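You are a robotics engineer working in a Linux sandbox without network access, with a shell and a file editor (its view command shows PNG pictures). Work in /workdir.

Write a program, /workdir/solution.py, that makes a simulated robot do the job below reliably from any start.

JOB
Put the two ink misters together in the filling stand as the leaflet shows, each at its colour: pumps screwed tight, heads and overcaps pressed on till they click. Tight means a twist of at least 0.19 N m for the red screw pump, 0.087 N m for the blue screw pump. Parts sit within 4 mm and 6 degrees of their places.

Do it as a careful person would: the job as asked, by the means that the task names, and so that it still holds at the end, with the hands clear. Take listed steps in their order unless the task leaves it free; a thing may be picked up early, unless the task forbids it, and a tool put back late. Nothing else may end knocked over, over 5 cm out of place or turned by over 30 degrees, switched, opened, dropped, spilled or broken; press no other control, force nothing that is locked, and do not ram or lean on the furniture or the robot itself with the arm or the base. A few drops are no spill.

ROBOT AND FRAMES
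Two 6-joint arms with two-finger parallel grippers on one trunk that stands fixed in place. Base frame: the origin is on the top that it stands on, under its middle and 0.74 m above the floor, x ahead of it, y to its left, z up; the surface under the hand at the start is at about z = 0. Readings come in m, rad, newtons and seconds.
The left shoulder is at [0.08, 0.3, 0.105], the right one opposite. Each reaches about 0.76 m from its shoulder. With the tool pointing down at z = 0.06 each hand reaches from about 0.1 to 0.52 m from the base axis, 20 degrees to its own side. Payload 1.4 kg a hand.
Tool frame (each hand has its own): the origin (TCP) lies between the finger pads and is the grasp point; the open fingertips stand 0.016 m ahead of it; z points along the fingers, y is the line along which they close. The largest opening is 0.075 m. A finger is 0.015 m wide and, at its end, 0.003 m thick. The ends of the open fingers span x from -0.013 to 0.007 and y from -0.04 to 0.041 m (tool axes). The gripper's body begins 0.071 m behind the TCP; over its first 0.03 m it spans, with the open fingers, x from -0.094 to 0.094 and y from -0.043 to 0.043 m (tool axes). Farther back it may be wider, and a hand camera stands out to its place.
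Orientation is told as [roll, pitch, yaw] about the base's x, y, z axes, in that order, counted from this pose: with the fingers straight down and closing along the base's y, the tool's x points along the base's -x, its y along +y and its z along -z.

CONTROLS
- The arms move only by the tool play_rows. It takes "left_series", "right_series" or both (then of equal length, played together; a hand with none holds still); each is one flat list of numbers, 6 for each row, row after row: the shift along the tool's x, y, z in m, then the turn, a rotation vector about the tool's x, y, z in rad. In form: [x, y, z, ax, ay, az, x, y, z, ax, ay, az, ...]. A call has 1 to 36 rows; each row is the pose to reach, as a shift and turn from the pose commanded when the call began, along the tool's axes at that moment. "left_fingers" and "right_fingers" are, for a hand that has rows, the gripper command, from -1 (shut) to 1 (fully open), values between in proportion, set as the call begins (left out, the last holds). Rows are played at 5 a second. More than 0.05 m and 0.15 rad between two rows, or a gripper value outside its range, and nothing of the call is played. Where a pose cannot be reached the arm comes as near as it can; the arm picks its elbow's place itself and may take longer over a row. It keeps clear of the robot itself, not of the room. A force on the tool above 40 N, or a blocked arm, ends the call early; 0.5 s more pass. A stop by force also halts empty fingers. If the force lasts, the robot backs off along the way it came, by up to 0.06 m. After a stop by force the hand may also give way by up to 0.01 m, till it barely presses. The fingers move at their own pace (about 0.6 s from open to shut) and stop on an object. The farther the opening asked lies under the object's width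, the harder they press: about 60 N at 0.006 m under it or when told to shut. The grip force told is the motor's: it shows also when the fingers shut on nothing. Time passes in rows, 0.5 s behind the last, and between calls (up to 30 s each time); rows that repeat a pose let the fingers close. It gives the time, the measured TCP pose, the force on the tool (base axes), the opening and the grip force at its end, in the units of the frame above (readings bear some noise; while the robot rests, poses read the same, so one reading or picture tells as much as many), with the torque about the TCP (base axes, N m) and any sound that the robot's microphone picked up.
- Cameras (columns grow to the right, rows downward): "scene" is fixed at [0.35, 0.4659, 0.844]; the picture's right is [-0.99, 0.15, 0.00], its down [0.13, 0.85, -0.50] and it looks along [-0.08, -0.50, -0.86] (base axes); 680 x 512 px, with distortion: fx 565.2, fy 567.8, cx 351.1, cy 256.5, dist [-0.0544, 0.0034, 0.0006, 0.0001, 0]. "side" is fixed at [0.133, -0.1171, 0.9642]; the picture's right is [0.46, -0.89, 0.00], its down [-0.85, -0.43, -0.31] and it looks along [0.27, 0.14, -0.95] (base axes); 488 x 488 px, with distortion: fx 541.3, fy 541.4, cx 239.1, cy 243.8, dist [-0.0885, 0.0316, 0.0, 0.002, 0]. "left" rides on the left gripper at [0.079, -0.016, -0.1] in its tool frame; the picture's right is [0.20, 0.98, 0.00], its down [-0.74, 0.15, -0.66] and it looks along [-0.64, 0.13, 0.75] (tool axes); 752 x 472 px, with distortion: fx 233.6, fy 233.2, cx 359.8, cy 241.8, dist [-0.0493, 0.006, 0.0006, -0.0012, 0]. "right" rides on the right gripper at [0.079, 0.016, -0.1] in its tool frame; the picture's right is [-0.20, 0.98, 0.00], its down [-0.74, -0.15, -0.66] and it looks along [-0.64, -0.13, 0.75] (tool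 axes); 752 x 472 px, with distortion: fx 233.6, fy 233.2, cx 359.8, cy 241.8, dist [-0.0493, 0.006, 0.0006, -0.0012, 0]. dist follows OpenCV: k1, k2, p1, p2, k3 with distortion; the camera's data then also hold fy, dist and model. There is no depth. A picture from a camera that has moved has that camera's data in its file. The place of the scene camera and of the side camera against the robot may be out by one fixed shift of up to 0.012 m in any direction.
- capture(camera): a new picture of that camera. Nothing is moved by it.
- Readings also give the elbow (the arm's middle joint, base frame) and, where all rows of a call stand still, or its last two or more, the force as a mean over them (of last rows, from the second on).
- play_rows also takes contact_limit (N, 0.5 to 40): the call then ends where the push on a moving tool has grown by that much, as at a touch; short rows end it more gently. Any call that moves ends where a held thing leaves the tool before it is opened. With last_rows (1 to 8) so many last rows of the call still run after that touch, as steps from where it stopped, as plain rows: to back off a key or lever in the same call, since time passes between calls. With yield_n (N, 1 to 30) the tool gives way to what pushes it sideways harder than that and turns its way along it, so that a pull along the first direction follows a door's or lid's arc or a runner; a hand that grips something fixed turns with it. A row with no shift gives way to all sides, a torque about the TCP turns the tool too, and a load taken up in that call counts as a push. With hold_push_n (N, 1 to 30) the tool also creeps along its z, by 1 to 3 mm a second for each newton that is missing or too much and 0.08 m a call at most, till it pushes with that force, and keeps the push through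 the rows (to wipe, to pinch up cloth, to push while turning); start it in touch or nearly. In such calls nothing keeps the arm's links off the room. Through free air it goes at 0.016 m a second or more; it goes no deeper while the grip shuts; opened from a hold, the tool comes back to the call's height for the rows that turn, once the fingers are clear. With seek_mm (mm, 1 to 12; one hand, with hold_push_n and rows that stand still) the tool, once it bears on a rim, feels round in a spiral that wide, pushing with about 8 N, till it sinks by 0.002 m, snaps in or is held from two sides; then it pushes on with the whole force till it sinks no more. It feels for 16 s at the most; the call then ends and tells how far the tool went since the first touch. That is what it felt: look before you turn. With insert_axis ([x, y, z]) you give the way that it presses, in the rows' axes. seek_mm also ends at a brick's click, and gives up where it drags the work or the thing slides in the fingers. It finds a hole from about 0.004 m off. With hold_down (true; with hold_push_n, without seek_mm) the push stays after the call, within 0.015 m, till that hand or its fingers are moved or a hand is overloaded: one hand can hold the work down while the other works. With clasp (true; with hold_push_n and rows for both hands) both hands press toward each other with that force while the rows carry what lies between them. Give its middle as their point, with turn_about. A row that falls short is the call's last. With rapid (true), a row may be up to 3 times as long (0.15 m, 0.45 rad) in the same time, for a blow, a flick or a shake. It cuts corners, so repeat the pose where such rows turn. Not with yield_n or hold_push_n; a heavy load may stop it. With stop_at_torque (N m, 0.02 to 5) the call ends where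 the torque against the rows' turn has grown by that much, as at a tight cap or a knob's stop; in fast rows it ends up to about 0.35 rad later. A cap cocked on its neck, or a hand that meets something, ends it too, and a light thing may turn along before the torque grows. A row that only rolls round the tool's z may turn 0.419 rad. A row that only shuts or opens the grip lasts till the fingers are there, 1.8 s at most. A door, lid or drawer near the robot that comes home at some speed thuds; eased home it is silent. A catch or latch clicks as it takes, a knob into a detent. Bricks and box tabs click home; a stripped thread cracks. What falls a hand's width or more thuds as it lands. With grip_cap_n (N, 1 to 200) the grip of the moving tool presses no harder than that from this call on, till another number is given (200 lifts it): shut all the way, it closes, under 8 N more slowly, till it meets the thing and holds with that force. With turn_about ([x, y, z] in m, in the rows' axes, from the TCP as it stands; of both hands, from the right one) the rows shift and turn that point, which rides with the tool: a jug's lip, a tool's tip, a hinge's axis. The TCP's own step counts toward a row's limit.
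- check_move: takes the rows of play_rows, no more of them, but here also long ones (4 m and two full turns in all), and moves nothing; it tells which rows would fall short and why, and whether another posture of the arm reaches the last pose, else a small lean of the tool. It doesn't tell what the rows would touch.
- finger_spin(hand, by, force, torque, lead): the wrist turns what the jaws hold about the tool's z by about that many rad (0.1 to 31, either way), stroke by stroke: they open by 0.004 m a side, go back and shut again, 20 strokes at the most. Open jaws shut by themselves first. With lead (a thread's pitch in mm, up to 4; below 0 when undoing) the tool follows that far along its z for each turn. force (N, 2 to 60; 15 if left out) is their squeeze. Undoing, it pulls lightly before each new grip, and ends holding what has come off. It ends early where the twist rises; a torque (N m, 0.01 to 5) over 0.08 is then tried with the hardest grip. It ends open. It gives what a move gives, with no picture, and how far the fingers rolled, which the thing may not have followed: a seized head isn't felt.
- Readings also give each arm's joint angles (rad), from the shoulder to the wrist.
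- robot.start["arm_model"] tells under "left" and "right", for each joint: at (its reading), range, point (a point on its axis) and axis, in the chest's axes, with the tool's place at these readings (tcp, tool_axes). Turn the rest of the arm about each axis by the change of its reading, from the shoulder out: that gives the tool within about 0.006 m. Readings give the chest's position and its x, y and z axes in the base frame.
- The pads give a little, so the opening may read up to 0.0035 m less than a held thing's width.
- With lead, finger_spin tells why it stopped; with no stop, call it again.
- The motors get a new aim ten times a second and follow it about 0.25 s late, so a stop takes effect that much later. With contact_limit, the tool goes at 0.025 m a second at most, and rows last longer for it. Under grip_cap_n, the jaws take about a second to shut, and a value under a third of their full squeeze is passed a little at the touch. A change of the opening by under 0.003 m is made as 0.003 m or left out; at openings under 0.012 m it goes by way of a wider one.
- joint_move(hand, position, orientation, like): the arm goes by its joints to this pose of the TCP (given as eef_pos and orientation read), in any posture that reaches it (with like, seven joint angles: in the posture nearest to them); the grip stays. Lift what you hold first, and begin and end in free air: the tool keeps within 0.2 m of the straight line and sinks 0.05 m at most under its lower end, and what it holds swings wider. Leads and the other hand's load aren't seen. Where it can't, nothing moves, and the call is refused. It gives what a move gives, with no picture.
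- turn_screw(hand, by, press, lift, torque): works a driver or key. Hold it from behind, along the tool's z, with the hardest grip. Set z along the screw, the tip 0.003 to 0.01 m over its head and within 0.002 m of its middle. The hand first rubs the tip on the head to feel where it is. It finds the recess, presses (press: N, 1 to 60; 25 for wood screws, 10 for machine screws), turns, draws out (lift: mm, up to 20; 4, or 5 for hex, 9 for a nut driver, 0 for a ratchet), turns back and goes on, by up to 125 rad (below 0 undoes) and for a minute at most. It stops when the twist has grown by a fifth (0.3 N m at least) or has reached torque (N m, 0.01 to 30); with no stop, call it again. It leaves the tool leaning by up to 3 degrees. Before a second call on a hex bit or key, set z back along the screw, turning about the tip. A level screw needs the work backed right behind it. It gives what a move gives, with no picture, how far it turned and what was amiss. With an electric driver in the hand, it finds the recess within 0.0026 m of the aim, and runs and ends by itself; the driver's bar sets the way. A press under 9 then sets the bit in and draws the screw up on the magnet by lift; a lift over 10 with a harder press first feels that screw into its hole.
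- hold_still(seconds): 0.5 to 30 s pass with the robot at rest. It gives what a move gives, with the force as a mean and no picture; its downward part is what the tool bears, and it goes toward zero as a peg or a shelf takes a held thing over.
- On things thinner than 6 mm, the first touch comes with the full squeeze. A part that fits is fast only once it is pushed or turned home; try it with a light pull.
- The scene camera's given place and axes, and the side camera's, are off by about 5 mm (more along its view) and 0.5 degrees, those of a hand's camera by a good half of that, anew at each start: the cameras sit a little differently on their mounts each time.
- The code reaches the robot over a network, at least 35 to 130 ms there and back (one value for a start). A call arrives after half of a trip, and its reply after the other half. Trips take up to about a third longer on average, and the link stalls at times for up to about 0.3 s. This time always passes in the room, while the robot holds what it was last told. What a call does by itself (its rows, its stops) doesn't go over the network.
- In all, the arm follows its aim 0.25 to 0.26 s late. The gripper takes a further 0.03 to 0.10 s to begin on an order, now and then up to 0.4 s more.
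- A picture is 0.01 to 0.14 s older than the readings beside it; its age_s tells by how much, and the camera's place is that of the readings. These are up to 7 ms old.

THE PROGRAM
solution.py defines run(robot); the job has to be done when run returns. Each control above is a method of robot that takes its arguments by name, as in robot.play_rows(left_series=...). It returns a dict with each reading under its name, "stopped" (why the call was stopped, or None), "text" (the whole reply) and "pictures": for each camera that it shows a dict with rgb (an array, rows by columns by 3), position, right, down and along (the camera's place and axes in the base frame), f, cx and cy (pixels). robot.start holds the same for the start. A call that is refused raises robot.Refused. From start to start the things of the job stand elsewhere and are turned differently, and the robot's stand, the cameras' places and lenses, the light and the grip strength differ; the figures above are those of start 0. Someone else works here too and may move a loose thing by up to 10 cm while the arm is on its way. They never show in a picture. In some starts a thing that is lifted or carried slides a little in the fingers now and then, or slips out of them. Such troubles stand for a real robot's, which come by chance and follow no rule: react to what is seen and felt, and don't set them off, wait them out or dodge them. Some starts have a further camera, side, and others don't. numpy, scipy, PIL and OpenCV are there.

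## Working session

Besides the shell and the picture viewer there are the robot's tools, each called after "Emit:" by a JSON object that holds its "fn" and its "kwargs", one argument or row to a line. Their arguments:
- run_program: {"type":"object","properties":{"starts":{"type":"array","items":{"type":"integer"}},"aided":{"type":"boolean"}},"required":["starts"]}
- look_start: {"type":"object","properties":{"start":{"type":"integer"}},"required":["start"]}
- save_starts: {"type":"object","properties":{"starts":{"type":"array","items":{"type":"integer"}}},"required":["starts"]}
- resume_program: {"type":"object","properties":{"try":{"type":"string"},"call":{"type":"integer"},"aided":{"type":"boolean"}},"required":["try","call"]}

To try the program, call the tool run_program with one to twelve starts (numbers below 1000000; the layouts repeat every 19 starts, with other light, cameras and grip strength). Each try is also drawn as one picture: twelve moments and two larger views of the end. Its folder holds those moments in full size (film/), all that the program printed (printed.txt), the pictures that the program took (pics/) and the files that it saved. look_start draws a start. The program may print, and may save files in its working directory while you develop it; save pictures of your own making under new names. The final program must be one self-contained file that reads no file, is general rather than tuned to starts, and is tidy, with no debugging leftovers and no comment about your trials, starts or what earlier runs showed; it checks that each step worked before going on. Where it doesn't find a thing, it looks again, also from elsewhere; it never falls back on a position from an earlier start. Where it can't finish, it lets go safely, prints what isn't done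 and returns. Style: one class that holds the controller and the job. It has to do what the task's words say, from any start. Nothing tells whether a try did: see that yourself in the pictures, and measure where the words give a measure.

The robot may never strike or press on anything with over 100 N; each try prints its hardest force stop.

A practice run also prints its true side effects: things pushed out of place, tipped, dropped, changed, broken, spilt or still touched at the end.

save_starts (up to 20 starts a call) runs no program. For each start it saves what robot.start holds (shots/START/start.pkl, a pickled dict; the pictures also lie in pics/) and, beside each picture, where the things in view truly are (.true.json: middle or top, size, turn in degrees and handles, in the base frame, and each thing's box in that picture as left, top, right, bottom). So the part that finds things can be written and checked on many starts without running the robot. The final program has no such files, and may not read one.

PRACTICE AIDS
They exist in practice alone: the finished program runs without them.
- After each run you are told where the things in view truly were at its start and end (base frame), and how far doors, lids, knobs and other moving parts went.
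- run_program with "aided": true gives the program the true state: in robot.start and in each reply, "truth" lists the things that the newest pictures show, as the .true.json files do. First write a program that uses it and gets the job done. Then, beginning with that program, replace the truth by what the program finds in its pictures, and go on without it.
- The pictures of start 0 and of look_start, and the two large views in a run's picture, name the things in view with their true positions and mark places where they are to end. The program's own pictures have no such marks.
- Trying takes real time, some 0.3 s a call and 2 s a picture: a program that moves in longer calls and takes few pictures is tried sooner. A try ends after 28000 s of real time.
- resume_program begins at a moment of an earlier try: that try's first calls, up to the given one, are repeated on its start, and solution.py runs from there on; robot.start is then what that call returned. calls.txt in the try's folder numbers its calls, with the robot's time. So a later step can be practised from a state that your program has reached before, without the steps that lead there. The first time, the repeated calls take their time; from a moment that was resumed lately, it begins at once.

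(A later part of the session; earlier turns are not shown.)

View /workdir/runs/061_start46/film.png

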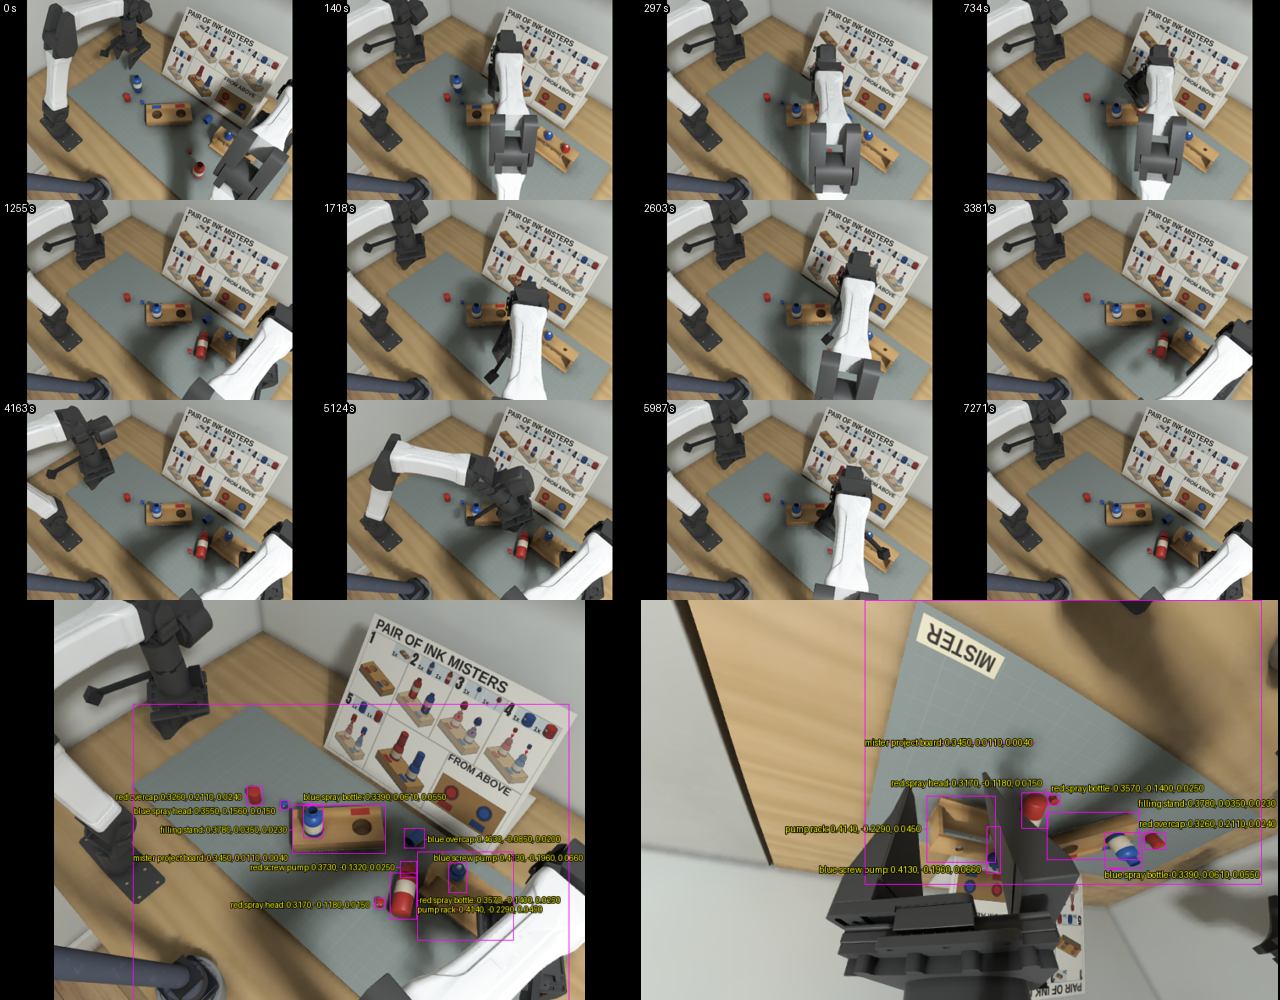

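```bash
cd /workdir; head -330 runs/061_start46/calls.txt | awk '{printf "%s:%s%s ", $1, substr($4,1,1), (NF>4? "*":"")}'; echo; ls runs/061_start46/pics | grep png | wc -l; ls runs/061_start46/pics | grep png | sort -n | head -130 | tr '\n' ' '; df -h /workdir | tail -1
```

```text
1:p 2:p 3:j 4:p 5:j 6:p 7:c 8:p 9:c 10:p 11:c 12:p 13:c 14:p 15:c 16:p 17:c 18:p 19:c 20:p 21:c 22:p 23:p 24:c 25:p 26:c 27:p 28:c 29:p 30:c 31:p 32:c 33:p 34:c 35:p 36:c 37:p 38:c 39:p 40:p 41:c 42:p 43:p 44:p 45:c 46:p 47:c 48:p 49:c 50:p 51:c 52:p 53:p 54:c 55:p 56:p 57:p 58:c 59:p 60:c 61:p 62:p 63:p 64:p 65:p 66:c 67:p 68:p 69:p 70:c 71:p 72:p 73:p 74:c 75:p 76:c 77:p 78:c 79:p 80:c 81:p 82:p 83:c 84:p 85:p 86:c 87:p 88:p 89:c 90:p 91:c 92:p 93:p 94:p 95:p 96:p 97:c 98:p 99:p 100:p 101:c 102:p 103:p 104:p 105:c 106:p 107:c 108:p 109:c 110:p 111:p 112:c 113:p 114:p 115:p 116:p 117:c 118:p 119:c 120:c 121:p 122:p 123:p 124:c 125:p 126:c 127:p 128:p 129:p 130:c 131:p 132:p 133:c 134:p 135:p 136:c 137:p 138:p 139:p 140:p 141:p 142:p 143:p 144:p 145:c 146:p 147:p 148:p 149:p 150:p 151:p 152:p 153:p 154:c 155:p 156:p 157:p 158:p 159:p 160:p 161:p 162:p 163:c 164:p 165:p 166:p 167:p 168:p 169:p 170:p 171:p 172:p 173:p 174:c 175:p 176:p 177:p 178:p 179:p 180:p 181:p 182:p 183:c 184:p 185:p 186:p 187:p 188:p 189:p 190:p 191:p 192:p 193:p 194:c 195:p 196:p 197:p 198:p 199:c 200:p 201:c 202:p 203:c 204:p 205:p 206:c 207:p 208:c 209:p 210:c 211:p 212:c 213:p 214:c 215:p 216:c 217:p 218:c 219:p 220:c 221:p 222:p 223:c 224:p 225:c 226:p 227:c 228:p 229:c 230:p 231:c 232:p 233:c 234:p 235:c 236:p 237:c 238:p 239:c 240:p 241:c 242:p 243:c 244:p 245:p 246:c 247:p 248:c 249:p 250:c 251:p 252:c 253:p 254:c 255:p 256:c 257:p 258:c 259:p 260:c 261:p 262:p 263:c 264:p 265:c 266:p 267:c 268:p 269:c 270:p 271:c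 272:p 273:c 274:p 275:c 276:p 277:c 278:p 279:p 280:c 281:p 282:p 283:p 284:p 285:c 286:p 287:c 288:p 289:c 290:p 291:p 292:c 293:p 294:p 295:p 296:p 297:c 298:p 299:p 300:c 301:p 302:p 303:c 304:p 305:p 306:p 307:c 308:p 309:c 310:p 311:p 312:p 313:p 314:p 315:c 316:p 317:c 318:p 319:p 320:c 321:p 322:c 323:p 324:c 325:p 326:c 327:p 328:c 329:p 330:c 
1760
000_left.png 000_right.png 000_scene.png 000_side.png 008_left.png 011_left.png 013_left.png 016_left.png 018_left.png 021_left.png 023_left.png 026_left.png 029_right.png 032_right.png 034_right.png 037_right.png 039_right.png 042_right.png 044_right.png 046_right.png 050_right.png 056_right.png 058_right.png 060_right.png 063_right.png 067_right.png 072_right.png 075_right.png 082_right.png 087_left.png 092_left.png 095_left.png 097_left.png 099_left.png 103_left.png 106_left.png 110_left.png 112_left.png 119_left.png 124_right.png 129_right.png 131_right.png 133_right.png 137_right.png 143_right.png 145_right.png 146_right.png 151_right.png 153_right.png 158_right.png 161_right.png 164_right.png 175_right.png 185_right.png 195_right.png 208_right.png 218_right.png 230_right.png 235_right.png 238_right.png 240_right.png 243_left.png 245_left.png 247_left.png 249_left.png 251_left.png 253_left.png 256_left.png 258_left.png 261_right.png 263_right.png 265_right.png 267_right.png 269_right.png 271_right.png 273_right.png 275_right.png 278_right.png 280_right.png 282_right.png 285_left.png 287_left.png 289_left.png 291_left.png 294_left.png 296_left.png 298_left.png 300_left.png 303_right.png 305_right.png 307_right.png 309_right.png 311_right.png 313_right.png 315_right.png 317_right.png 321_right.png 327_right.png 329_right.png 331_right.png 334_right.png 339_right.png 343_right.png 346_right.png 351_right.png 353_right.png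 359_right.png 361_right.png 364_left.png 366_left.png 368_left.png 370_left.png 373_left.png 375_left.png 377_left.png 379_left.png 381_left.png 383_left.png 386_right.png 388_right.png 390_right.png 392_right.png 394_right.png 396_right.png 398_right.png 400_right.png 403_right.png 406_left.png 409_right.png 412_left.png /dev/vda        252G   17G   65G  21% /
```

```bash
cd /workdir; ls runs | tail -20; cat src/50_control.py
```

```text
054_start32
054_start33
055_start33
056_start34
056_start35
056_start36
056_start37
057_start36
058_start36
059_start36
060_start38
060_start39
060_start40
060_start41
060_start42
061_start43
061_start44
061_start45
061_start46
061_start47
class Misters:
    """The controller of the two arms and the job that it does. A step that goes wrong raises RuntimeError."""

    def __init__(self, robot):
        self.robot = robot
        self.now = dict(robot.start)
        self.arms = {hand: make_arm(robot.start, hand) for hand in HANDS}
        for hand, arm in self.arms.items():
            arm.command, arm.adrift, arm.parked, arm.low = self.joints(hand), True, False, 0.0
            arm.play, arm.droop, arm.lag = np.zeros(6), np.zeros(6), FRICTION.copy()
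            side = 1 if hand == "left" else -1
            poses = [([x, side * y, z], hand_pose(side * heading, lean, side * way))
                     for x, y, z, heading, lean, way in SURVEY]
            arm.survey = [solve_joints(arm, p, r, model=chain)[0] for p, r in poses]
        self.room = [make_thing("table", None, np.zeros(3))]
        self.things = {key: make_thing(*key) for key in [("stand", None), *product(PARTS, HOLES)]}
        self.views, self.pictures, self.sweeps = [], 0, 0
        self.current, self.choice, self.held = None, None, None

    # ------------------------------------------------------------ readings

    def call(self, name, **arguments):
        try:
            reply = getattr(self.robot, name)(**arguments)
        except self.robot.Refused as refusal:
            raise RuntimeError(f"{name} was refused: {refusal}") from None
        self.now.update(reply)
        if self.current and any(sound in str(reply.get("heard")) for sound in ("snap", "click")):
            self.current.clicked = True
        return reply

    def read_pose(self, hand):
        roll, pitch, yaw = self.now[hand + "_orientation"]
        return np.array(self.now[hand + "_eef_pos"]), about(2, yaw) @ about(1, pitch) @ about(0, roll) @ DOWN

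    def joints(self, hand):
        coarse = np.array(self.now[hand + "_joint angles"])[JOINTS]
        return (coarse + solve_joints(self.arms[hand], *self.read_pose(hand), coarse, chain, 2)[0]) / 2

    def pose(self, hand):
        return true_chain(self.arms[hand], self.joints(hand), self.arms[hand].play)[:2]

    def opening(self, hand):
        return self.now[hand + "_opening"]

    # ------------------------------------------------------------ motion

    def play(self, hand, postures, **options):
        """Plays joint commands as rows, with further rows between those that lie too far apart."""
        arm = self.arms[hand]
        postures = np.clip(np.vstack([arm.command, postures]), arm.limits[:, 0] + 0.004, arm.limits[:, 1] - 0.004)
        p, r = chain(arm, postures)[:2]
        sizes = np.maximum(np.linalg.norm(np.diff(p, axis=0), axis=1) / 0.046,
                           np.linalg.norm(turn_of(r[1:] @ inverse(r[:-1])), axis=1) / 0.143)
        rows = np.vstack([np.linspace(a, b, int(size) + 2)[1:] for a, b, size in zip(postures, postures[1:], sizes)])
        arm.parked = False
        for first in range(0, len(rows), 36):
            (p0, r0), (p, r) = chain(arm, arm.command)[:2], chain(arm, rows[first:first + 36])[:2]
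            series = np.c_[(p - p0) @ r0, turn_of(r0.T @ r)].ravel().tolist()
            stopped = self.call("play_rows", **{hand + "_series": series}, **options)["stopped"]
            arm.command = self.joints(hand) if stopped else rows[first:first + 36][-1]
            arm.play = np.tanh((arm.command - arm.droop - self.joints(hand)) / 0.004)
            if stopped:
                arm.adrift = True
                raise RuntimeError(f"the {hand} arm was stopped: {stopped}")

    def grip(self, hand, opening, force=200):
        fingers = {hand + "_fingers": float(np.clip(opening / 0.0375 - 1, -1, 1))}
        self.play(hand, [self.arms[hand].command] * (4 if opening else 7), grip_cap_n=force, **fingers)

    def anchor(self, hand):
        """Rows count from the pose commanded last; a joint move in free air makes that pose known."""
        arm = self.arms[hand]
        command = solve_joints(arm, *self.read_pose(hand), self.joints(hand), chain)[0]
        self.call("joint_move", hand=hand, position=list(self.now[hand + "_eef_pos"]),
                  orientation=list(self.now[hand + "_orientation"]))
        arm.command, arm.adrift, arm.droop = command, False, np.zeros(6)

    def glide(self, hand, p, r, free=True):
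        """A slow straight move that leads every joint by its friction, and in free air learns that friction."""
        arm, start = self.arms[hand], self.joints(hand)
        p0, r0 = true_chain(arm, start)[:2]
        twist = turn_of(r @ r0.T)
        parts = np.linspace(0, 1, 3 + int(np.linalg.norm(p - p0) / 0.007 + np.linalg.norm(twist) / 0.06))[:, None]
        way, room = solve_joints(arm, p0 + (p - p0) * parts, turn(twist * parts) @ r0, start + 0 * parts)
        way = np.vstack([start, way[1:][np.cumprod(room[1:] > -0.05) > 0]])
        if len(way) > 1:
            signs = np.tanh(np.diff(way, axis=0) * len(way) / 0.003)
            leads = np.maximum(arm.lag, free * signs[0] * (arm.command - arm.droop - start))
            rows = way[1:] + leads * signs + arm.droop
            self.play(hand, np.vstack([rows, rows[-1]]))
            steady = free * (np.abs(way[-1] - start) > 0.012) * (np.abs(signs.mean(0)) > 0.9)
            lag = np.clip((rows[-1] - arm.droop - self.joints(hand)) * signs[-1], 0.003, 0.03)
            arm.lag += 0.5 * steady * (lag - arm.lag)

    def shift(self, hand, rise, free=True):
        p, r = self.pose(hand)
        self.glide(hand, p + rise * UP, r, free)

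    def place(self, hand, goal, tolerance=0.001):
        """Brings the joints to a posture closely: shakes off their friction and makes up for the arm's droop."""
        arm = self.arms[hand]
        p, r = true_chain(arm, goal)[:2]
        if np.linalg.norm(p - self.pose(hand)[0]) > 0.005:
            self.glide(hand, p, r)
        for _ in range(3):
            centre = goal + arm.droop
            self.play(hand, np.vstack([centre, centre + SHAKE, centre]))
            arm.play = np.zeros(6)
            arm.droop = np.clip(arm.droop + 0.7 * (goal - self.joints(hand)), -0.025, 0.025)
            if np.linalg.norm(p - self.pose(hand)[0]) < tolerance:
                break

    def swing(self, hand, point, depth):
        """Lowers a point of the tool by the shoulder alone, so that the other joints stay exactly where they are."""
        arm, q = self.arms[hand], self.joints(hand)
        p, r, points, axes = true_chain(arm, q)
        angle = -depth / jacobian(p + r @ point, points, axes)[2, 1]
        goal = arm.command.copy()
        goal[1] = q[1] + arm.droop[1] + np.sign(angle) * arm.lag[1] + angle
        self.play(hand, np.linspace(arm.command, goal, 3 + int(abs(goal[1] - arm.command[1]) / 0.006))[1:])

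    def bearing(self, hand, q, force):
        """The commands with which the fingertips push down with a force in these postures."""
        arm = self.arms[hand]
        p, r, points, axes = true_chain(arm, q)
        torques = -force * jacobian(p + apply(r, FINGERTIP), points, axes)[..., 2, :]
        return q + arm.droop + torques / STIFFNESS + FRICTION * [0, 1, 1, 0, 0, 0] * bool(force)

    def push(self, hand, q, force):
        command = self.bearing(hand, q, force)
        self.play(hand, np.vstack([spaced(self.arms[hand], [self.arms[hand].command, command], 0.008), command]))

    def withdraw(self, hand):
        """Goes straight up from where the hand has been working low."""
        arm = self.arms[hand]
        height, arm.low = arm.low - self.pose(hand)[0][2], 0.0
        if height > 0.003:
            self.shift(hand, height, free=False)

    def way(self, hand, goal):
        arm = self.arms[hand]
        return route(arm, self.joints(hand), goal, self.opening(hand), self.obstacles(hand), self.load(hand))

    def best_reached(self, options, rise=0.0):
        """Of options, each with a merit, a hand and a tool pose, the best that a free way leads over, or None."""
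        for option in sorted(options, key=lambda option: -option.merit)[:24]:
            option.q, room = solve_joints(self.arms[option.hand], option.p + rise * UP, option.r)
            if room >= 0 and self.way(option.hand, option.q) is not None:
                return option
        return None

    def travel(self, hand, goal):
        """Takes a hand to a posture over a free way, the other one parked."""
        for other, arm in self.arms.items():
            if other != hand and not arm.parked:
                self.park(other)
        self.fly(hand, goal)

    def fly(self, hand, goal):
        arm = self.arms[hand]
        self.withdraw(hand)
        if arm.adrift:
            self.anchor(hand)
        stations = self.way(hand, goal)
        if stations is None:
            raise RuntimeError(f"the {hand} arm has no free way")
        stations = [arm.command, *(stations[1:] + arm.droop)]
        self.play(hand, np.vstack([np.vstack([spaced(arm, [a, b], 0.03), b]) for a, b in zip(stations, stations[1:])
                                   if a is stations[0] or np.abs(a - b).max() > 1e-3]))

    def park(self, hand):
        self.fly(hand, self.arms[hand].survey[-1])
        self.arms[hand].parked = True

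    # ------------------------------------------------------------ the scene

    def resting(self, *but):
        """The room and the things whose places are known."""
        but += (self.held.thing,) if self.held else ()
        return self.room + [thing for thing in self.things.values()
                            if thing.t is not None and not any(thing is other for other in but)]

    def obstacles(self, hand, *but):
        other = self.arms[HANDS[hand == "left"]]
        return self.resting(*but) + gripper_things(*true_chain(other, other.survey[-1])[:2], 0.075)

    def load(self, hand):
        if not self.held or self.held.hand != hand:
            return np.zeros((0, 3))
        return surface(self.held.thing.pieces, 0.012) @ self.held.r.T + self.held.t

    def base_of(self, part):
        return self.things[("stand", None) if part.kind == "bottle" else ("bottle", part.colour)]

    def on_axis(self, part, z):
        """The point at a height on the axis of the part's place."""
        base = self.base_of(part)
        foot = base.t + base.r @ HOLES[part.colour] if part.kind == "bottle" else base.t
        return foot + base.r[:, 2] * (z - foot[2])

    def home(self, part):
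        """The part where it is to be let go of."""
        return moved(part, self.on_axis(part, PARTS[part.kind].seat + THREAD * (part.kind == "pump")), np.eye(3))

    def at_home(self, part):
        highest = self.home(part).t[2] + (0.0045 if part.kind == "cap" else 0.0035)
        return (np.linalg.norm(part.t - self.on_axis(part, part.t[2])) < 0.003 and part.r[2, 2] > 0.996
                and PARTS[part.kind].seat - 0.003 < part.t[2] < highest)

    # ------------------------------------------------------------ seeing

    def look(self, hand, free=True):
        """A picture from a hand, its camera placed by the arm's calibration and by the board's grid."""
        arm = self.arms[hand]
        free = free and not (self.held and self.held.thing.kind == "bottle")
        view = make_view(self.call("capture", camera=hand)["pictures"][hand])
        p, r = self.read_pose(hand)
        shot = Record(q=self.joints(hand), play=arm.play, mount_t=(view.t - p) @ r, mount_r=r.T @ view.r)
        view.t, view.r, j = camera_pose(arm, shot)
        information = gauge(view, j @ arm.spread @ j.T + POSE_NOISE * (4 if free else 16))
        if information is not None and free:
            shot.t, shot.r, shot.information = view.t, view.r, information
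            arm.shots.append(shot)
            calibrate(arm)
        self.pictures += 1
        view.hand, view.shot, view.number, view.opening = hand, shot, self.pictures, self.opening(hand)
        view.slack = 2.0 if information is None else 0.5
        mount(view, arm)
        self.views = self.views[-39:] + [view]
        if information is not None and view.t[2] > 0.14:
            self.review(view)
        return view

    def around(self, thing, view):
        """What else may hide the thing in a view."""
        holds_other = self.held and self.held.thing is not thing and self.held.hand == view.hand
        return self.resting(thing) + ([carried(self.held, *view.tool)] if holds_other else [])

    def review(self, view):
        """Notes the things that a view shows not to be where they were. If they are many, the view is at fault."""
        fits = [(thing, fit_thing(thing, [view], self.around(thing, view), resting_doubt(thing, 0.003), (6, 3)))
                for thing in self.resting() if thing.kind in RESTS and thing.missed is None and not thing.seated]
        gone = [thing for thing, fit in fits if fit.expected > 30 and fit.support < 0.25]
        if len(gone) > 2:
            view.slack = 2.0
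        else:
            for thing in gone:
                thing.missed = view.number

    def follow(self, thing, view):
        """Updates a resting thing's place from one view. In the fingers' shade a part of its outline has to do."""
        others = self.around(thing, view)
        fit = near = fit_thing(thing, [view], others, resting_doubt(thing, 0.001))
        if near.expected < 12:
            return
        if near.support < 0.65:
            fit = favoured(near, fit_thing(thing, [view], others, resting_doubt(thing), (14, 8, 5, 3, 2)))
        if fit.support > 0.58:
            thing.t, thing.r, thing.missed = fit.t, fit.r, None
        elif near.support < 0.4 or np.linalg.norm(near.t - thing.t) > 0.002:
            thing.missed = thing.missed or view.number
            raise RuntimeError(f"the {name_of(thing)} isn't seen where it was")

    def confirm(self, part, view, planned, others_too=True):
        """Makes sure that a plan still holds."""
        self.follow(part, view)
        if np.linalg.norm(part.t - planned) > 0.004 or others_too and any(thing.missed for thing in self.resting()):
            raise RuntimeError("things have moved")

    def look_at(self, point, way=None):
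        """A view of a point from a direction, or else from one that the latest views haven't had."""
        r = hand_pose(np.arange(24) * np.pi / 12, np.array([[0.0], [0.3], [0.6]])) + np.zeros((4, 1, 1, 1, 1))
        p = point - r[..., 0] * 0.025 - r[..., 2] * np.array([0.05, 0.09, 0.13, 0.16])[:, None, None, None]
        p, r = p[p[..., 2] > 0.135], r[p[..., 2] > 0.135]
        sights = p + r @ [0.079, 0, -0.1] - point
        far, sights = np.linalg.norm(sights, axis=1), unit(sights)
        if way is None:
            earlier = unit([view.t - point for view in self.views[-4:]])
            merit = np.minimum(np.arccos(np.clip(sights @ earlier.T, -1, 1)).min(1), 0.7)
< truncated lines 302-635 >
... goals):
        """The best tool pose that brings the held part to one of some poses, each given with its worth."""
        held, options = self.held, []
        style = Record(p=-(held.t @ held.r)[None], r=held.r.T[None], width=np.array([held.width]))
        for posed, onward in goals:
            found = self.grips(held.hand, posed, held.thing, style)
            options += [Record(merit=min(worth, onward) + 0.1 * worth, hand=held.hand, p=p, r=r, opening=opening)
                        for worth, p, r, opening in zip(found.worth, found.p, found.r, found.opening) if worth]
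        return self.best_reached(options, PARTS[held.thing.kind].lift)

    def carry(self, stance):
        self.travel(stance.hand, stance.q)
        self.arms[stance.hand].low, self.held.opening = stance.p[2] + PARTS[self.held.thing.kind].lift, stance.opening

    def set_aside(self):
        """Puts the held part down on the board, so that it can be gripped in a better way."""
        hand, part = self.held.hand, self.held.thing
        stance = self.stance_for(self.detours(part))
        if not stance:
            raise RuntimeError(f"there is no room to put the {name_of(part)} down")
        self.carry(stance)
        self.check_hold(self.look(hand))
        self.place(hand, self.posture(hand, stance.p + 0.02 * UP, stance.r))
        view = self.look(hand)
        self.check_hold(view)
        self.shift(hand, MAT_Z - lowest(carried(self.held, *view.tool)), free=False)
        self.lose()

    def aim(self, hand, part, z, tolerance, height=0.0, offset=(0, 0, 0)):
        """Brings the fingertips, or a height on the held part, closely above a point of the part's place, such that a
        swing of the shoulder lands on it. Returns that point of the tool and how far above it is."""
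        arm, gap = self.arms[hand], 0.006
        for attempt in range(6):
            view = self.look(hand)
            if self.held:
                self.check_hold(view)
            self.follow(self.base_of(part), view)
            p, r = self.pose(hand)
            target = self.in_arm_frame(view, self.on_axis(part, z))[0] + offset
            point = self.held.t + self.held.r[:, 2] * height if self.held else CORNER
            upright = righting(r @ self.held.r[:, 2]) @ r if self.held else r
            goal = self.posture(hand, target - upright @ point, upright)
            way = jacobian(target, *true_chain(arm, goal)[2:])[:3, 1]
            rise = (p + r @ point - target)[2]
            miss = np.linalg.norm(p + r @ point - target - way * rise / way[2])
            if attempt and miss < tolerance + 0.0002 * attempt and abs(rise - gap) < 0.003:
                return point, rise
            self.place(hand, goal + np.eye(6)[1] * gap / way[2], 0.0007)
        raise RuntimeError(f"the {name_of(part)} doesn't come over its place")

    def enter(self, height, rim, tolerance, depth, force, needed):
        """Leads a height on the held part past the rim that it has to clear, trying a little aside if it sits up."""
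        hand, part = self.held.hand, self.held.thing
        across = unit(self.pose(hand)[1][:, 1] * [1, 1, 0])
        ahead = np.cross(UP, across)
        for offset in max(1.3 * tolerance, 0.0007) * np.array([0 * UP, ahead, -ahead, 0 * UP, across, -across]):
            point, rise = self.aim(hand, part, rim, tolerance, height, offset)
            self.swing(hand, point, rise + depth)
            if force:
                self.press(hand, [force])
            self.check_grip()
            posed = carried(self.held, *self.look(hand, free=False).tool)
            if part.clicked or posed.t[2] + posed.r[2, 2] * height < rim - needed:
                return
            if not self.on_thread():
                self.swing(hand, point, -0.008)
            elif self.tug():
                return
        raise RuntimeError(f"the {name_of(part)} doesn't go in")

    def put(self):
        """Carries the held part to its place and lets go of it there."""
        hand, part = self.held.hand, self.held.thing
        stance = self.stance_for([(self.home(part), 1)])
        if not stance or len(part.tried) > self.held.patience:
            return self.set_aside()
        self.carry(stance)
        for entry in ENTRIES[part.kind]:
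            self.enter(*entry)
        if part.kind == "bottle":
            self.shift(hand, PARTS["bottle"].seat - 0.001 - carried(self.held, *self.pose(hand)).t[2], free=False)
            self.press(hand, [3])
        if part.kind == "head" and stance.r[2, 2] < -0.8:
            self.press(hand, (8, 14, 20, 26))
        self.release()
        self.inspect(hand, part)

    # ------------------------------------------------------------ fastening

    def inspect(self, hand, part):
        """Measures a part that has been put on its place."""
        view, base = self.look(hand), self.base_of(part)
        self.follow(base, view)
        posed = moved(part, self.on_axis(part, part.t[2]), np.eye(3))
        doubt = np.diag([0.0003, 0.0003, 0.004, 0.01, 0.01, 0.01]) ** 2
        if part.kind == "bottle":
            posed, doubt = self.home(part), resting_doubt(posed, 0.002)
        fit = fit_thing(posed, [view], self.around(part, view), doubt, WIDE)
        if fit.support < 0.48 or not self.at_home(fit):
            part.missed = view.number
            raise RuntimeError(f"the {name_of(part)} isn't seen on its place")
        part.t, part.r, part.missed = fit.t, fit.r, None

    def press(self, hand, forces):
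        """Pushes down harder and harder till something clicks."""
        q = self.joints(hand)
        for force in forces:
            if not self.current.clicked:
                self.push(hand, q, force)
        self.push(hand, q, 0)

    def stances(self, part, z, leans, opening, *but):
        """For each hand: tool poses with the fingertips on the part's axis, by lean and heading, rated."""
        r = hand_pose(np.arange(48) * -np.pi / 24, np.array(leans)[:, None])
        p = self.on_axis(part, z) - r @ FINGERTIP
        for hand, arm in self.arms.items():
            yield hand, p, r, *rate(arm, p, r, opening, 0.03, self.obstacles(hand, *but))

    def press_home(self, part):
        """Presses a head or cap down with the shut fingertips."""
        top, leans = part.t[2] + PARTS[part.kind].length, (0.1, 0.2, 0.35, 0.5)
        options = [Record(merit=worth[i, k] - 0.4 * leans[i] - 0.05 * self.arms[hand].parked, hand=hand, p=p[i, k],
                          r=r[i, k])
                   for hand, p, r, _, worth in self.stances(part, top, leans, 0, part, self.base_of(part))
                   for i, k in np.argwhere(worth)]
        stance = self.best_reached(options, 0.03)
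        if not stance:
            raise RuntimeError(f"there is no room to press the {name_of(part)}")
        hand = stance.hand
        self.grip(hand, 0, 20)
        self.travel(hand, stance.q)
        self.arms[hand].low = stance.p[2] + 0.03
        ahead = unit(stance.r[:, 0] * [1, 1, 0]) * (0, 0.0015, 0, -0.0015)[len(part.tried) % 4]
        point, rise = self.aim(hand, part, top, 0.001, offset=ahead)
        self.swing(hand, point, rise + 0.004)
        self.press(hand, (10, 16, 22, 28, 33))
        self.withdraw(hand)
        self.grip(hand, 0.05)
        self.inspect(hand, part)

    def plan_strokes(self, pump):
        """The longest clockwise stroke round the pump, as the tool's axes along it."""
        options = []
        for hand, p, r, q, worth in self.stances(pump, GRIP_Z, (0.26, 0.2, 0.35, 0.45), 0.046):
            for i, first in np.argwhere(worth > 0.4):
                k = (first + np.arange(21)) % 48
                smooth = np.r_[True, np.abs(np.diff(q[i, k], axis=0)).max(1) < 0.35]
                k = k[np.cumprod((worth[i, k] > 0.4) & smooth) > 0]
                options.append(Record(merit=len(k) - 1.5 * i + 3 * worth[i, k].mean(), hand=hand, p=p[i, first],
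                                      r=r[i, first], axes=r[i, k]))
        plan = self.best_reached([option for option in options if len(option.axes) > 4], 0.03 + THREAD)
        if not plan:
            raise RuntimeError(f"there is no room to turn the {name_of(pump)}")
        return plan

    def stroke(self, hand, pump, axes, force, firm):
        """Grips the pump's step, bears down, so that the bottle can't turn along, and turns briskly, so that it can't
        creep. Returns the twists that were read on the way."""
        arm, z = self.arms[hand], pump.t[2] + GRIP_Z - PARTS["pump"].seat
        tips = self.in_arm_frame(self.views[-1], self.on_axis(pump, z))[0]
        way = solve_joints(arm, tips - axes @ FINGERTIP, axes)[0]
        self.place(hand, way[0], 0.0015)
        self.grip(hand, 0, 200 if firm else 30)
        if not 0.015 < self.opening(hand) < 0.029:
            raise RuntimeError(f"the {name_of(pump)} isn't in the grip")
        self.push(hand, way[0], force)
        twists = []
        for part in np.array_split(way[1:], len(way) // 5 if firm else 1):
            self.play(hand, self.bearing(hand, part, force))
            twists.append(self.now[hand + "_moment"][2])
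        self.push(hand, self.joints(hand), 0)
        self.grip(hand, 0.046)
        self.play(hand, way[::-1] + arm.droop)
        return twists

    def screw(self, pump):
        """Runs the pump down its thread and tightens it. The wrist's own friction shows in the twist that is read."""
        plan = self.plan_strokes(pump)
        hand, axes = plan.hand, plan.axes
        self.grip(hand, 0.046)
        self.travel(hand, plan.q)
        self.arms[hand].low = plan.p[2] + 0.03 + THREAD
        needed, force, twists = TIGHT[pump.colour], 12 + 110 * TIGHT[pump.colour], []
        for _ in range(6 + 150 // len(axes)):
            self.inspect(hand, pump)
            if sum(twist > needed + WRIST_FRICTION for twist in twists) >= 3:
                return self.withdraw(hand)
            if pump.t[2] > PARTS["pump"].seat + 0.0025:
                self.stroke(hand, pump, axes, 8, firm=False)
            else:
                twists += self.stroke(hand, pump, axes, min(force + max(len(twists) - 6, 0), 35), firm=True)
        raise RuntimeError(f"the {name_of(pump)} doesn't get tight")

    def fasten(self, part):
        """Makes a part that is on its place fast, and from then on counts it as one with its bottle."""
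        if part.kind == "pump":
            self.screw(part)
        elif part.kind in SMALL and not part.clicked:
            self.press_home(part)
            if not part.clicked:
                part.missed = self.pictures
                raise RuntimeError(f"the {name_of(part)} doesn't click")
        part.seated = True
        if part.kind != "bottle":
            rise = (PARTS[part.kind].seat - PARTS["bottle"].seat) * UP
            self.base_of(part).pieces = self.base_of(part).pieces + [
                convex((piece.points + rise) * 1000, piece.tint, piece.edged) for piece in part.pieces]
            del self.things[part.kind, part.colour]

    # ------------------------------------------------------------ the job

    def survey(self):
        for hand, arm in self.arms.items():
            p, r = self.read_pose(hand)
            way = solve_joints(arm, p + [[0, 0, 0.025], [-0.08, 0, 0.04]], r, model=chain)[0]
            self.play(hand, spaced(arm, [arm.command, *way], 0.03))
        for _ in range(5):
            self.views = []
            self.sweep()
            if self.link_arms():
                break
        else:
            raise RuntimeError("the stand isn't found")
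        self.refresh()

    def undone(self):
        return [part for part in self.things.values() if part.kind in PARTS and not part.seated]

    def advance(self):
        """Does the next step with a part of the first kind that isn't done."""
        self.refresh()
        parts = [part for part in self.undone() if part.kind == self.undone()[0].kind]
        part = self.current = min(parts, key=lambda part: part.put_off)
        if self.held and self.held.thing is part:
            self.put()
        elif self.held:
            self.set_aside()
        elif self.at_home(part):
            self.fasten(part)
        elif not part.facing:
            self.tell_ends(part)
        else:
            part.clicked = False
            self.pick(part)

    def recover(self):
        """After a step went wrong: keeps a part that is still well held, else lets go, and draws the hands back."""
        if self.held and (self.held.thing.clicked or not self.gripping()):
            self.lose()
        elif self.held:
            self.take_up()
        for hand, arm in self.arms.items():
            if arm.low and not self.held:
                self.push(hand, self.joints(hand), 0)
                self.grip(hand, max(self.opening(hand), 0.046 * (self.now[hand + "_grip_force"] > 2)))
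            self.withdraw(hand)

    def assemble(self):
        """Goes on step by step. A part that can't be got at is looked at anew, and the other of its kind goes first."""
        trouble, setbacks = None, 0
        for _ in range(120):
            try:
                if trouble:
                    self.recover()
                self.advance()
                trouble = None
            except (RuntimeError, ValueError) as error:
                trouble, setbacks = error, setbacks + 1
                if setbacks > 30:
                    raise
                if self.current:
                    self.current.tried.append(self.choice)
                if "no room" in str(trouble) and not self.held:
                    self.current.missed, self.current.put_off = self.pictures + 1, setbacks
            if not self.undone():
                return
        raise RuntimeError("it makes no headway")

    def let_go(self):
        """Lowers what is still held onto whatever is under it, and opens the fingers."""
        hand = self.held.hand
        p, r = self.pose(hand)
        points = np.vstack([self.load(hand), FINGERTIP]) @ r.T + p
        self.arms[hand].low = p[2]
        self.shift(hand, -min(cast(self.resting(), point, -UP[None]).depths[0] for point in points), free=False)
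        self.release()

    def retire(self):
        """Leaves the hands empty and clear of the work."""
        for step in (self.recover, self.set_aside, self.let_go, self.release):
            if self.held or step == self.recover:
                with suppress(RuntimeError, ValueError):
                    step()
        for hand in HANDS * 2:
            if not self.arms[hand].parked:
                with suppress(RuntimeError, ValueError):
                    self.park(hand)

    def work(self):
        try:
            self.survey()
            self.assemble()
            print("Both misters are put together.")
        except Exception as trouble:
            print(f"Stopped, since {trouble}. Not done: {', '.join(map(name_of, self.undone()))}.")
        self.retire()


def run(robot):
    Misters(robot).work()
```

```bash
cd /workdir; cat fresh.sh; cat lg.sh; cat dv.py; ls runs/061_start46 runs/061_start46/film; cat runs/061_start46/printed.txt
```

```text
cat > /workdir/solution.py <<F
import sys; sys.path.insert(0,'/workdir')
from devbase import *
def run(robot):
    s=Dev(robot); s.patience=${1:-2}; go(s)
F
# lg.sh run from to : condensed log between checkpoints
awk -v a=$2 -v b=${3:-99999} '/== CK/{f=($3>=a && $3<b)} f' /workdir/runs/$1*/log.txt | grep -v "follow d.*stand\|^ *look #[0-9]* call [0-9]* [a-z]* *$\|^ *place\|^ *aim\|^ *enter" | cut -c1-170
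from devbase import *
import pv
from show import sheet,tag,bright
from pv import draw,crop,true_things
def V(run,k):
    d=load(f'/workdir/runs/{run}/ck/v{k}.pkl')
    for th in list(d['things'].values())+d['room']+d['view'].gripper:
        if len(th.pieces)==len(SHAPES[th.kind]): th.pieces=SHAPES[th.kind]
    return Record(**d)
def truth_of(d):
    T={t['name']:t for t in d.view.truth}
    return T
def TT(d,W):
    return true_things({t['name']:t for t in d.view.truth},W)
import re
def calls(run):
    return {int(m[2]):int(m[1]) for m in re.finditer(r'look #(\d+) call (\d+)',open(f'/workdir/runs/{run}/log.txt').read())}
def near(run,c):
    N=calls(run); return V(run,N[min(N,key=lambda k:(abs(k-c),k))])
def posed(d,key):
    th=d.things[key]
    if d.held and d.held.thing is th: th=carried(carried and d.held,*d.view.tool)
    return th,[t for t in d.things.values() if t is not d.things[key] and t.t is not None]
runs/061_start46:
calls.txt
film
film.png
pics
printed.txt
solution.py

runs/061_start46/film:
00_0s.png
01_140s.png
02_297s.png
03_734s.png
04_1255s.png
05_1718s.png
06_2603s.png
07_3381s.png
08_4163s.png
09_5124s.png
10_5987s.png
11_7271s.png
Stopped, since the red bottle isn't found. Not done: red bottle, red pump, blue pump, red head, blue head, red cap, blue cap.
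```

```bash
cd /workdir; sed -n 300,470p src/50_control.py
```

```text
            arm = self.arms[hand]
            for q in arm.survey:
                self.travel(hand, np.clip(q + roll, arm.limits[:, 0] + 0.02, arm.limits[:, 1] - 0.02))
                self.look(hand)

    def link_arms(self):
        """Each arm counts the grid's cells from its own readings; the stand as both see it makes the counts agree."""
        known = self.room + [make_thing("board", None, find_board(self.views))]
        sides = [[view for view in self.views if view.hand == hand] for hand in HANDS]
        stand = best_fit(fit for views in sides for fit in search(make_thing("stand"), views, known))
        if not stand:
            return False
        shifted = [moved(stand, stand.t + GRID * np.r_[cells, 0], stand.r) for cells in product(range(-3, 4), repeat=2)]
        stands = [best_fit(fit_thing(guess, views, known, resting_doubt(guess, 0.002), (3, 2)) for guess in shifted)
                  for views in sides]
        if min(stand.support for stand in stands) < 0.6:
            return False
        arm, shift = self.arms["right"], np.round((stands[0].t - stands[1].t) / GRID) * GRID
        arm.errors[:3] += shift
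        for record in arm.shots + [view for view in self.views if view.hand == "right"]:
            record.t = record.t + shift
        for view in self.views:
            mount(view, self.arms[view.hand])
        middle = find_board(self.views)
        self.room += [make_thing("board", None, middle), make_thing("leaflet", None, middle)]
        self.room += [make_thing("base", None, (arm.points[0] + arm.errors[:3]) * [1, 1, 0])
                      for arm in self.arms.values()]
        return True

    def possible(self, fit, known):
        """No part lies inside another thing, or lower on its mister than its seat."""
        if fit.kind not in PARTS:
            return True
        if np.linalg.norm(fit.t - self.on_axis(fit, fit.t[2])) < 0.006:
            return fit.t[2] > PARTS[fit.kind].seat - 0.003
        centres = np.array([piece.centre for piece in fit.pieces if piece.edged])
        return clearance(known, centres @ fit.r.T + fit.t).min() > 0.003

    def candidate(self, thing):
        """The best place for a missed thing in the views since then: loose, or on its mister."""
        views = [view for view in self.views if view.number >= thing.missed]
        known = [other for other in self.resting(thing) if other.missed is None]
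        fits = search(thing, views, known)
        if thing.seated:
            fits += [fit_thing(self.home(thing), views[-6:], known, resting_doubt(thing), WIDE)]
        if thing is self.current:
            home, doubt = self.home(thing), np.diag([0.001, 0.001, 0.003, 0.01, 0.01, 0.01]) ** 2
            fits += [fit_thing(moved(home, home.t + rise * UP, home.r), views[-6:], known, doubt, WIDE)
                     for rise in (-0.005, 0, 0.005, 0.012, 0.022)]
        fits = sorted((fit for fit in fits if self.possible(fit, known)), key=lambda fit: -fit.support)
        if fits and fits[0].support < 0.75:
            freer = (leaning(fit, views, known) for fit in fits[:4])
            return favoured(fits[0], best_fit(fit for fit in freer if self.possible(fit, known)) or fits[0])
        return best_fit(fits)

    def find(self, thing):
        """Finds a missed thing again: in the latest views, then from other sides, then all over the board."""
        for attempt in range(12):
            fit = self.candidate(thing)
            if fit and fit.support > 0.64 and fit.sightings > 1:
                break
            likely = fit if fit and fit.support > (0.5 if attempt else 0.64) else thing
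            if attempt % 4 == 3 or likely.t is None:
                thing.missed = self.pictures + 1
                self.sweep()
            else:
                self.look_at(middle_of(likely))
        else:
            raise RuntimeError(f"the {name_of(thing)} isn't found")
        thing.facing = thing.kind not in SMALL or thing.facing and np.linalg.norm(fit.t - thing.t) < 0.004
        thing.t, thing.r, thing.since, thing.missed = fit.t, fit.r, thing.missed, None
        if thing.seated:
            self.follow(self.base_of(thing), self.views[-1])
            thing.seated = self.at_home(thing)
        if thing.kind == "pump":
            self.place_rack()
        for other in self.things.values():
            if other.seated and thing.kind == "stand":
                other.t = self.home(other).t

    def place_rack(self):
        """The rack stands under the pumps that hang in it."""
        hanging = [pump for pump in self.resting() if pump.kind == "pump" and pump.missed is None
                   and abs(pump.t[2] - RACK_Z) < 0.002 and pump.r[2, 2] > 0.99]
        if len(hanging) == 2:
            x, y, _ = hanging[1].t - hanging[0].t
            self.things.setdefault(("rack", None), make_thing("rack", None, np.zeros(3))).r = about(2, np.arctan2(y, x))
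        rack = self.things.get(("rack", None))
        if rack and hanging:
            rack.t = np.mean([pump.t - rack.r @ HOOKS[pump.colour] for pump in hanging], 0) * [1, 1, 0] + MAT_Z * UP

    def refresh(self):
        for thing in list(self.things.values()):
            if thing.missed is not None and not (self.held and self.held.thing is thing):
                self.find(thing)

    def tell_ends(self, part):
        """Makes the open end of a cap or head its foot, looking at its ends if the views so far don't tell."""
        length = PARTS[part.kind].length
        for attempt in range(4):
            evidence = hollowness(part, [view for view in self.views if view.number >= part.since], self.resting(part))
            if abs(evidence) > 0.8 or attempt == 3:
                break
            axis = part.r[:, 2] * (np.sign(part.r[2, 2]) if abs(part.r[2, 2]) > 0.7 else (-1) ** attempt)
            self.follow(part, self.look_at(middle_of(part) + axis * (length / 2 + 0.002), unit(axis + 0.5 * UP)))
        if evidence < 0:
            part.t, part.r = part.t + part.r[:, 2] * length, part.r @ DOWN
        part.facing = True

    # ------------------------------------------------------------ picking and putting

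    def open_spots(self, part):
        """An open spot of the board for each hand."""
        spots = self.room[1].t + list(product(np.arange(-0.11, 0.11, 0.02), np.arange(-0.34, 0.35, 0.02), [0.03]))
        openness = clearance(self.resting(part)[len(self.room):], spots, 0.07)
        return [spots[(openness - 0.15 * np.linalg.norm(spots[:, :2] - handy, axis=1)).argmax()]
                for handy in ((0.3, 0.16), (0.3, -0.16))]

    def grips(self, hand, posed, part, styles, limit=9.0):
        return rate_grips(self.arms[hand], posed, styles, self.obstacles(hand, part), limit)

    def detours(self, part):
        """Poses to let go of the part in, each with the worth of the best grip that takes it on from there to its
        place. A head or cap that is upside down is let go of aslant, so that it falls on its side."""
        styles, spots, inverted, found = grip_styles(part.kind), self.open_spots(part), part.r[2, 2] < -0.5, []
        homes = {hand: self.grips(hand, self.home(part), part, styles).worth for hand in HANDS}
        rests = RESTS[part.kind][1:] if inverted or part.kind == "pump" else RESTS[part.kind]
        for spot, (tilt, _, _) in product(spots, rests):
            for spin in about(2, np.arange(12 if tilt else 1) * np.pi / 6):
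                rest = laid(part, spot, spin @ about(1, tilt))
                onward = max((self.grips(hand, rest, part, styles, homes[hand]).worth - styles.awkward).max()
                             for hand in HANDS)
                found += [(laid(part, spot, spin @ about(1, tilt + slant)), max(onward, 0.05) - 0.2 * slant)
                          for slant in ((0, 0.25, 0.5) if inverted else (0,))]
        return found + [(laid(part, spot, part.r), -0.5) for spot in spots]

    def choose_grip(self, part):
        """A grip that also suits the part's place, or else a rest on the way. Grips that gave trouble count less."""
        styles = grip_styles(part.kind)
        picks = {hand: self.grips(hand, part, part, styles) for hand in HANDS}

        def options(posed, cost):
            for hand, pick in picks.items():
                worth = self.grips(hand, posed, part, styles, pick.worth).worth
                for k in np.flatnonzero(worth):
                    yield Record(merit=worth[k] - styles.awkward[k] - cost - 0.25 * part.tried.count((hand, k)),
                                 hand=hand, style=k, p=pick.p[k], r=pick.r[k], opening=pick.opening[k],
                                 width=styles.width[k])

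        found = list(options(self.home(part), 0))
        if all(option.merit < 0.2 for option in found) and any(pick.worth.any() for pick in picks.values()):
            found += [option for rest, onward in self.detours(part) for option in options(rest, 0.9 - min(onward, 0.6))]
        distinct = {(option.hand, option.style): option for option in sorted(found, key=lambda option: option.merit)}
        return self.best_reached(distinct.values(), PARTS[part.kind].lift)

    def choose_nudge(self, part):
        """A free way to push a part toward the open: the hand, the tool's pose behind the part, and its shift."""
        middle, things = middle_of(part), self.resting(part)[len(self.room):]
        cloud = surface([piece for piece in part.pieces if piece.edged], 0.008) @ part.r.T + part.t + 0.002 * UP
        ways = about(2, np.arange(24) * np.pi / 12)[:, 0]
        gaps = clearance(things, cloud + ways[:, None, None] * np.linspace(0, 0.04, 5)[:, None, None]).min(-1)
        ends = middle + 0.04 * ways
        merit = clearance(things, ends, 0.07) - [0.01 * part.tried.count(k) for k in range(len(ways))]
        merit -= 0.5 * np.linalg.norm(ends[:, None] - self.open_spots(part), axis=2).min(1)
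        r = hand_pose(np.arange(12)[:, None, None] * np.pi / 6, np.array([[0.15], [0.45], [0.75]]),
                      np.arange(8) * np.pi / 4).reshape(-1, 3, 3)
        for k in sorted(np.flatnonzero(gaps.min(1) > min(gaps[0, 0], 0.0015) - 0.0005), key=lambda k: -merit[k]):
            tips = middle - ways[k] * (((middle - cloud) @ ways[k]).max() + 0.012)
            p, options = np.r_[tips[:2], lowest(part) + 0.006] - r[..., 2] * FINGERTIP[2], []
            for hand, arm in self.arms.items():
                first, worth = rate(arm, p, r, 0, 0.04, self.obstacles(hand))
```

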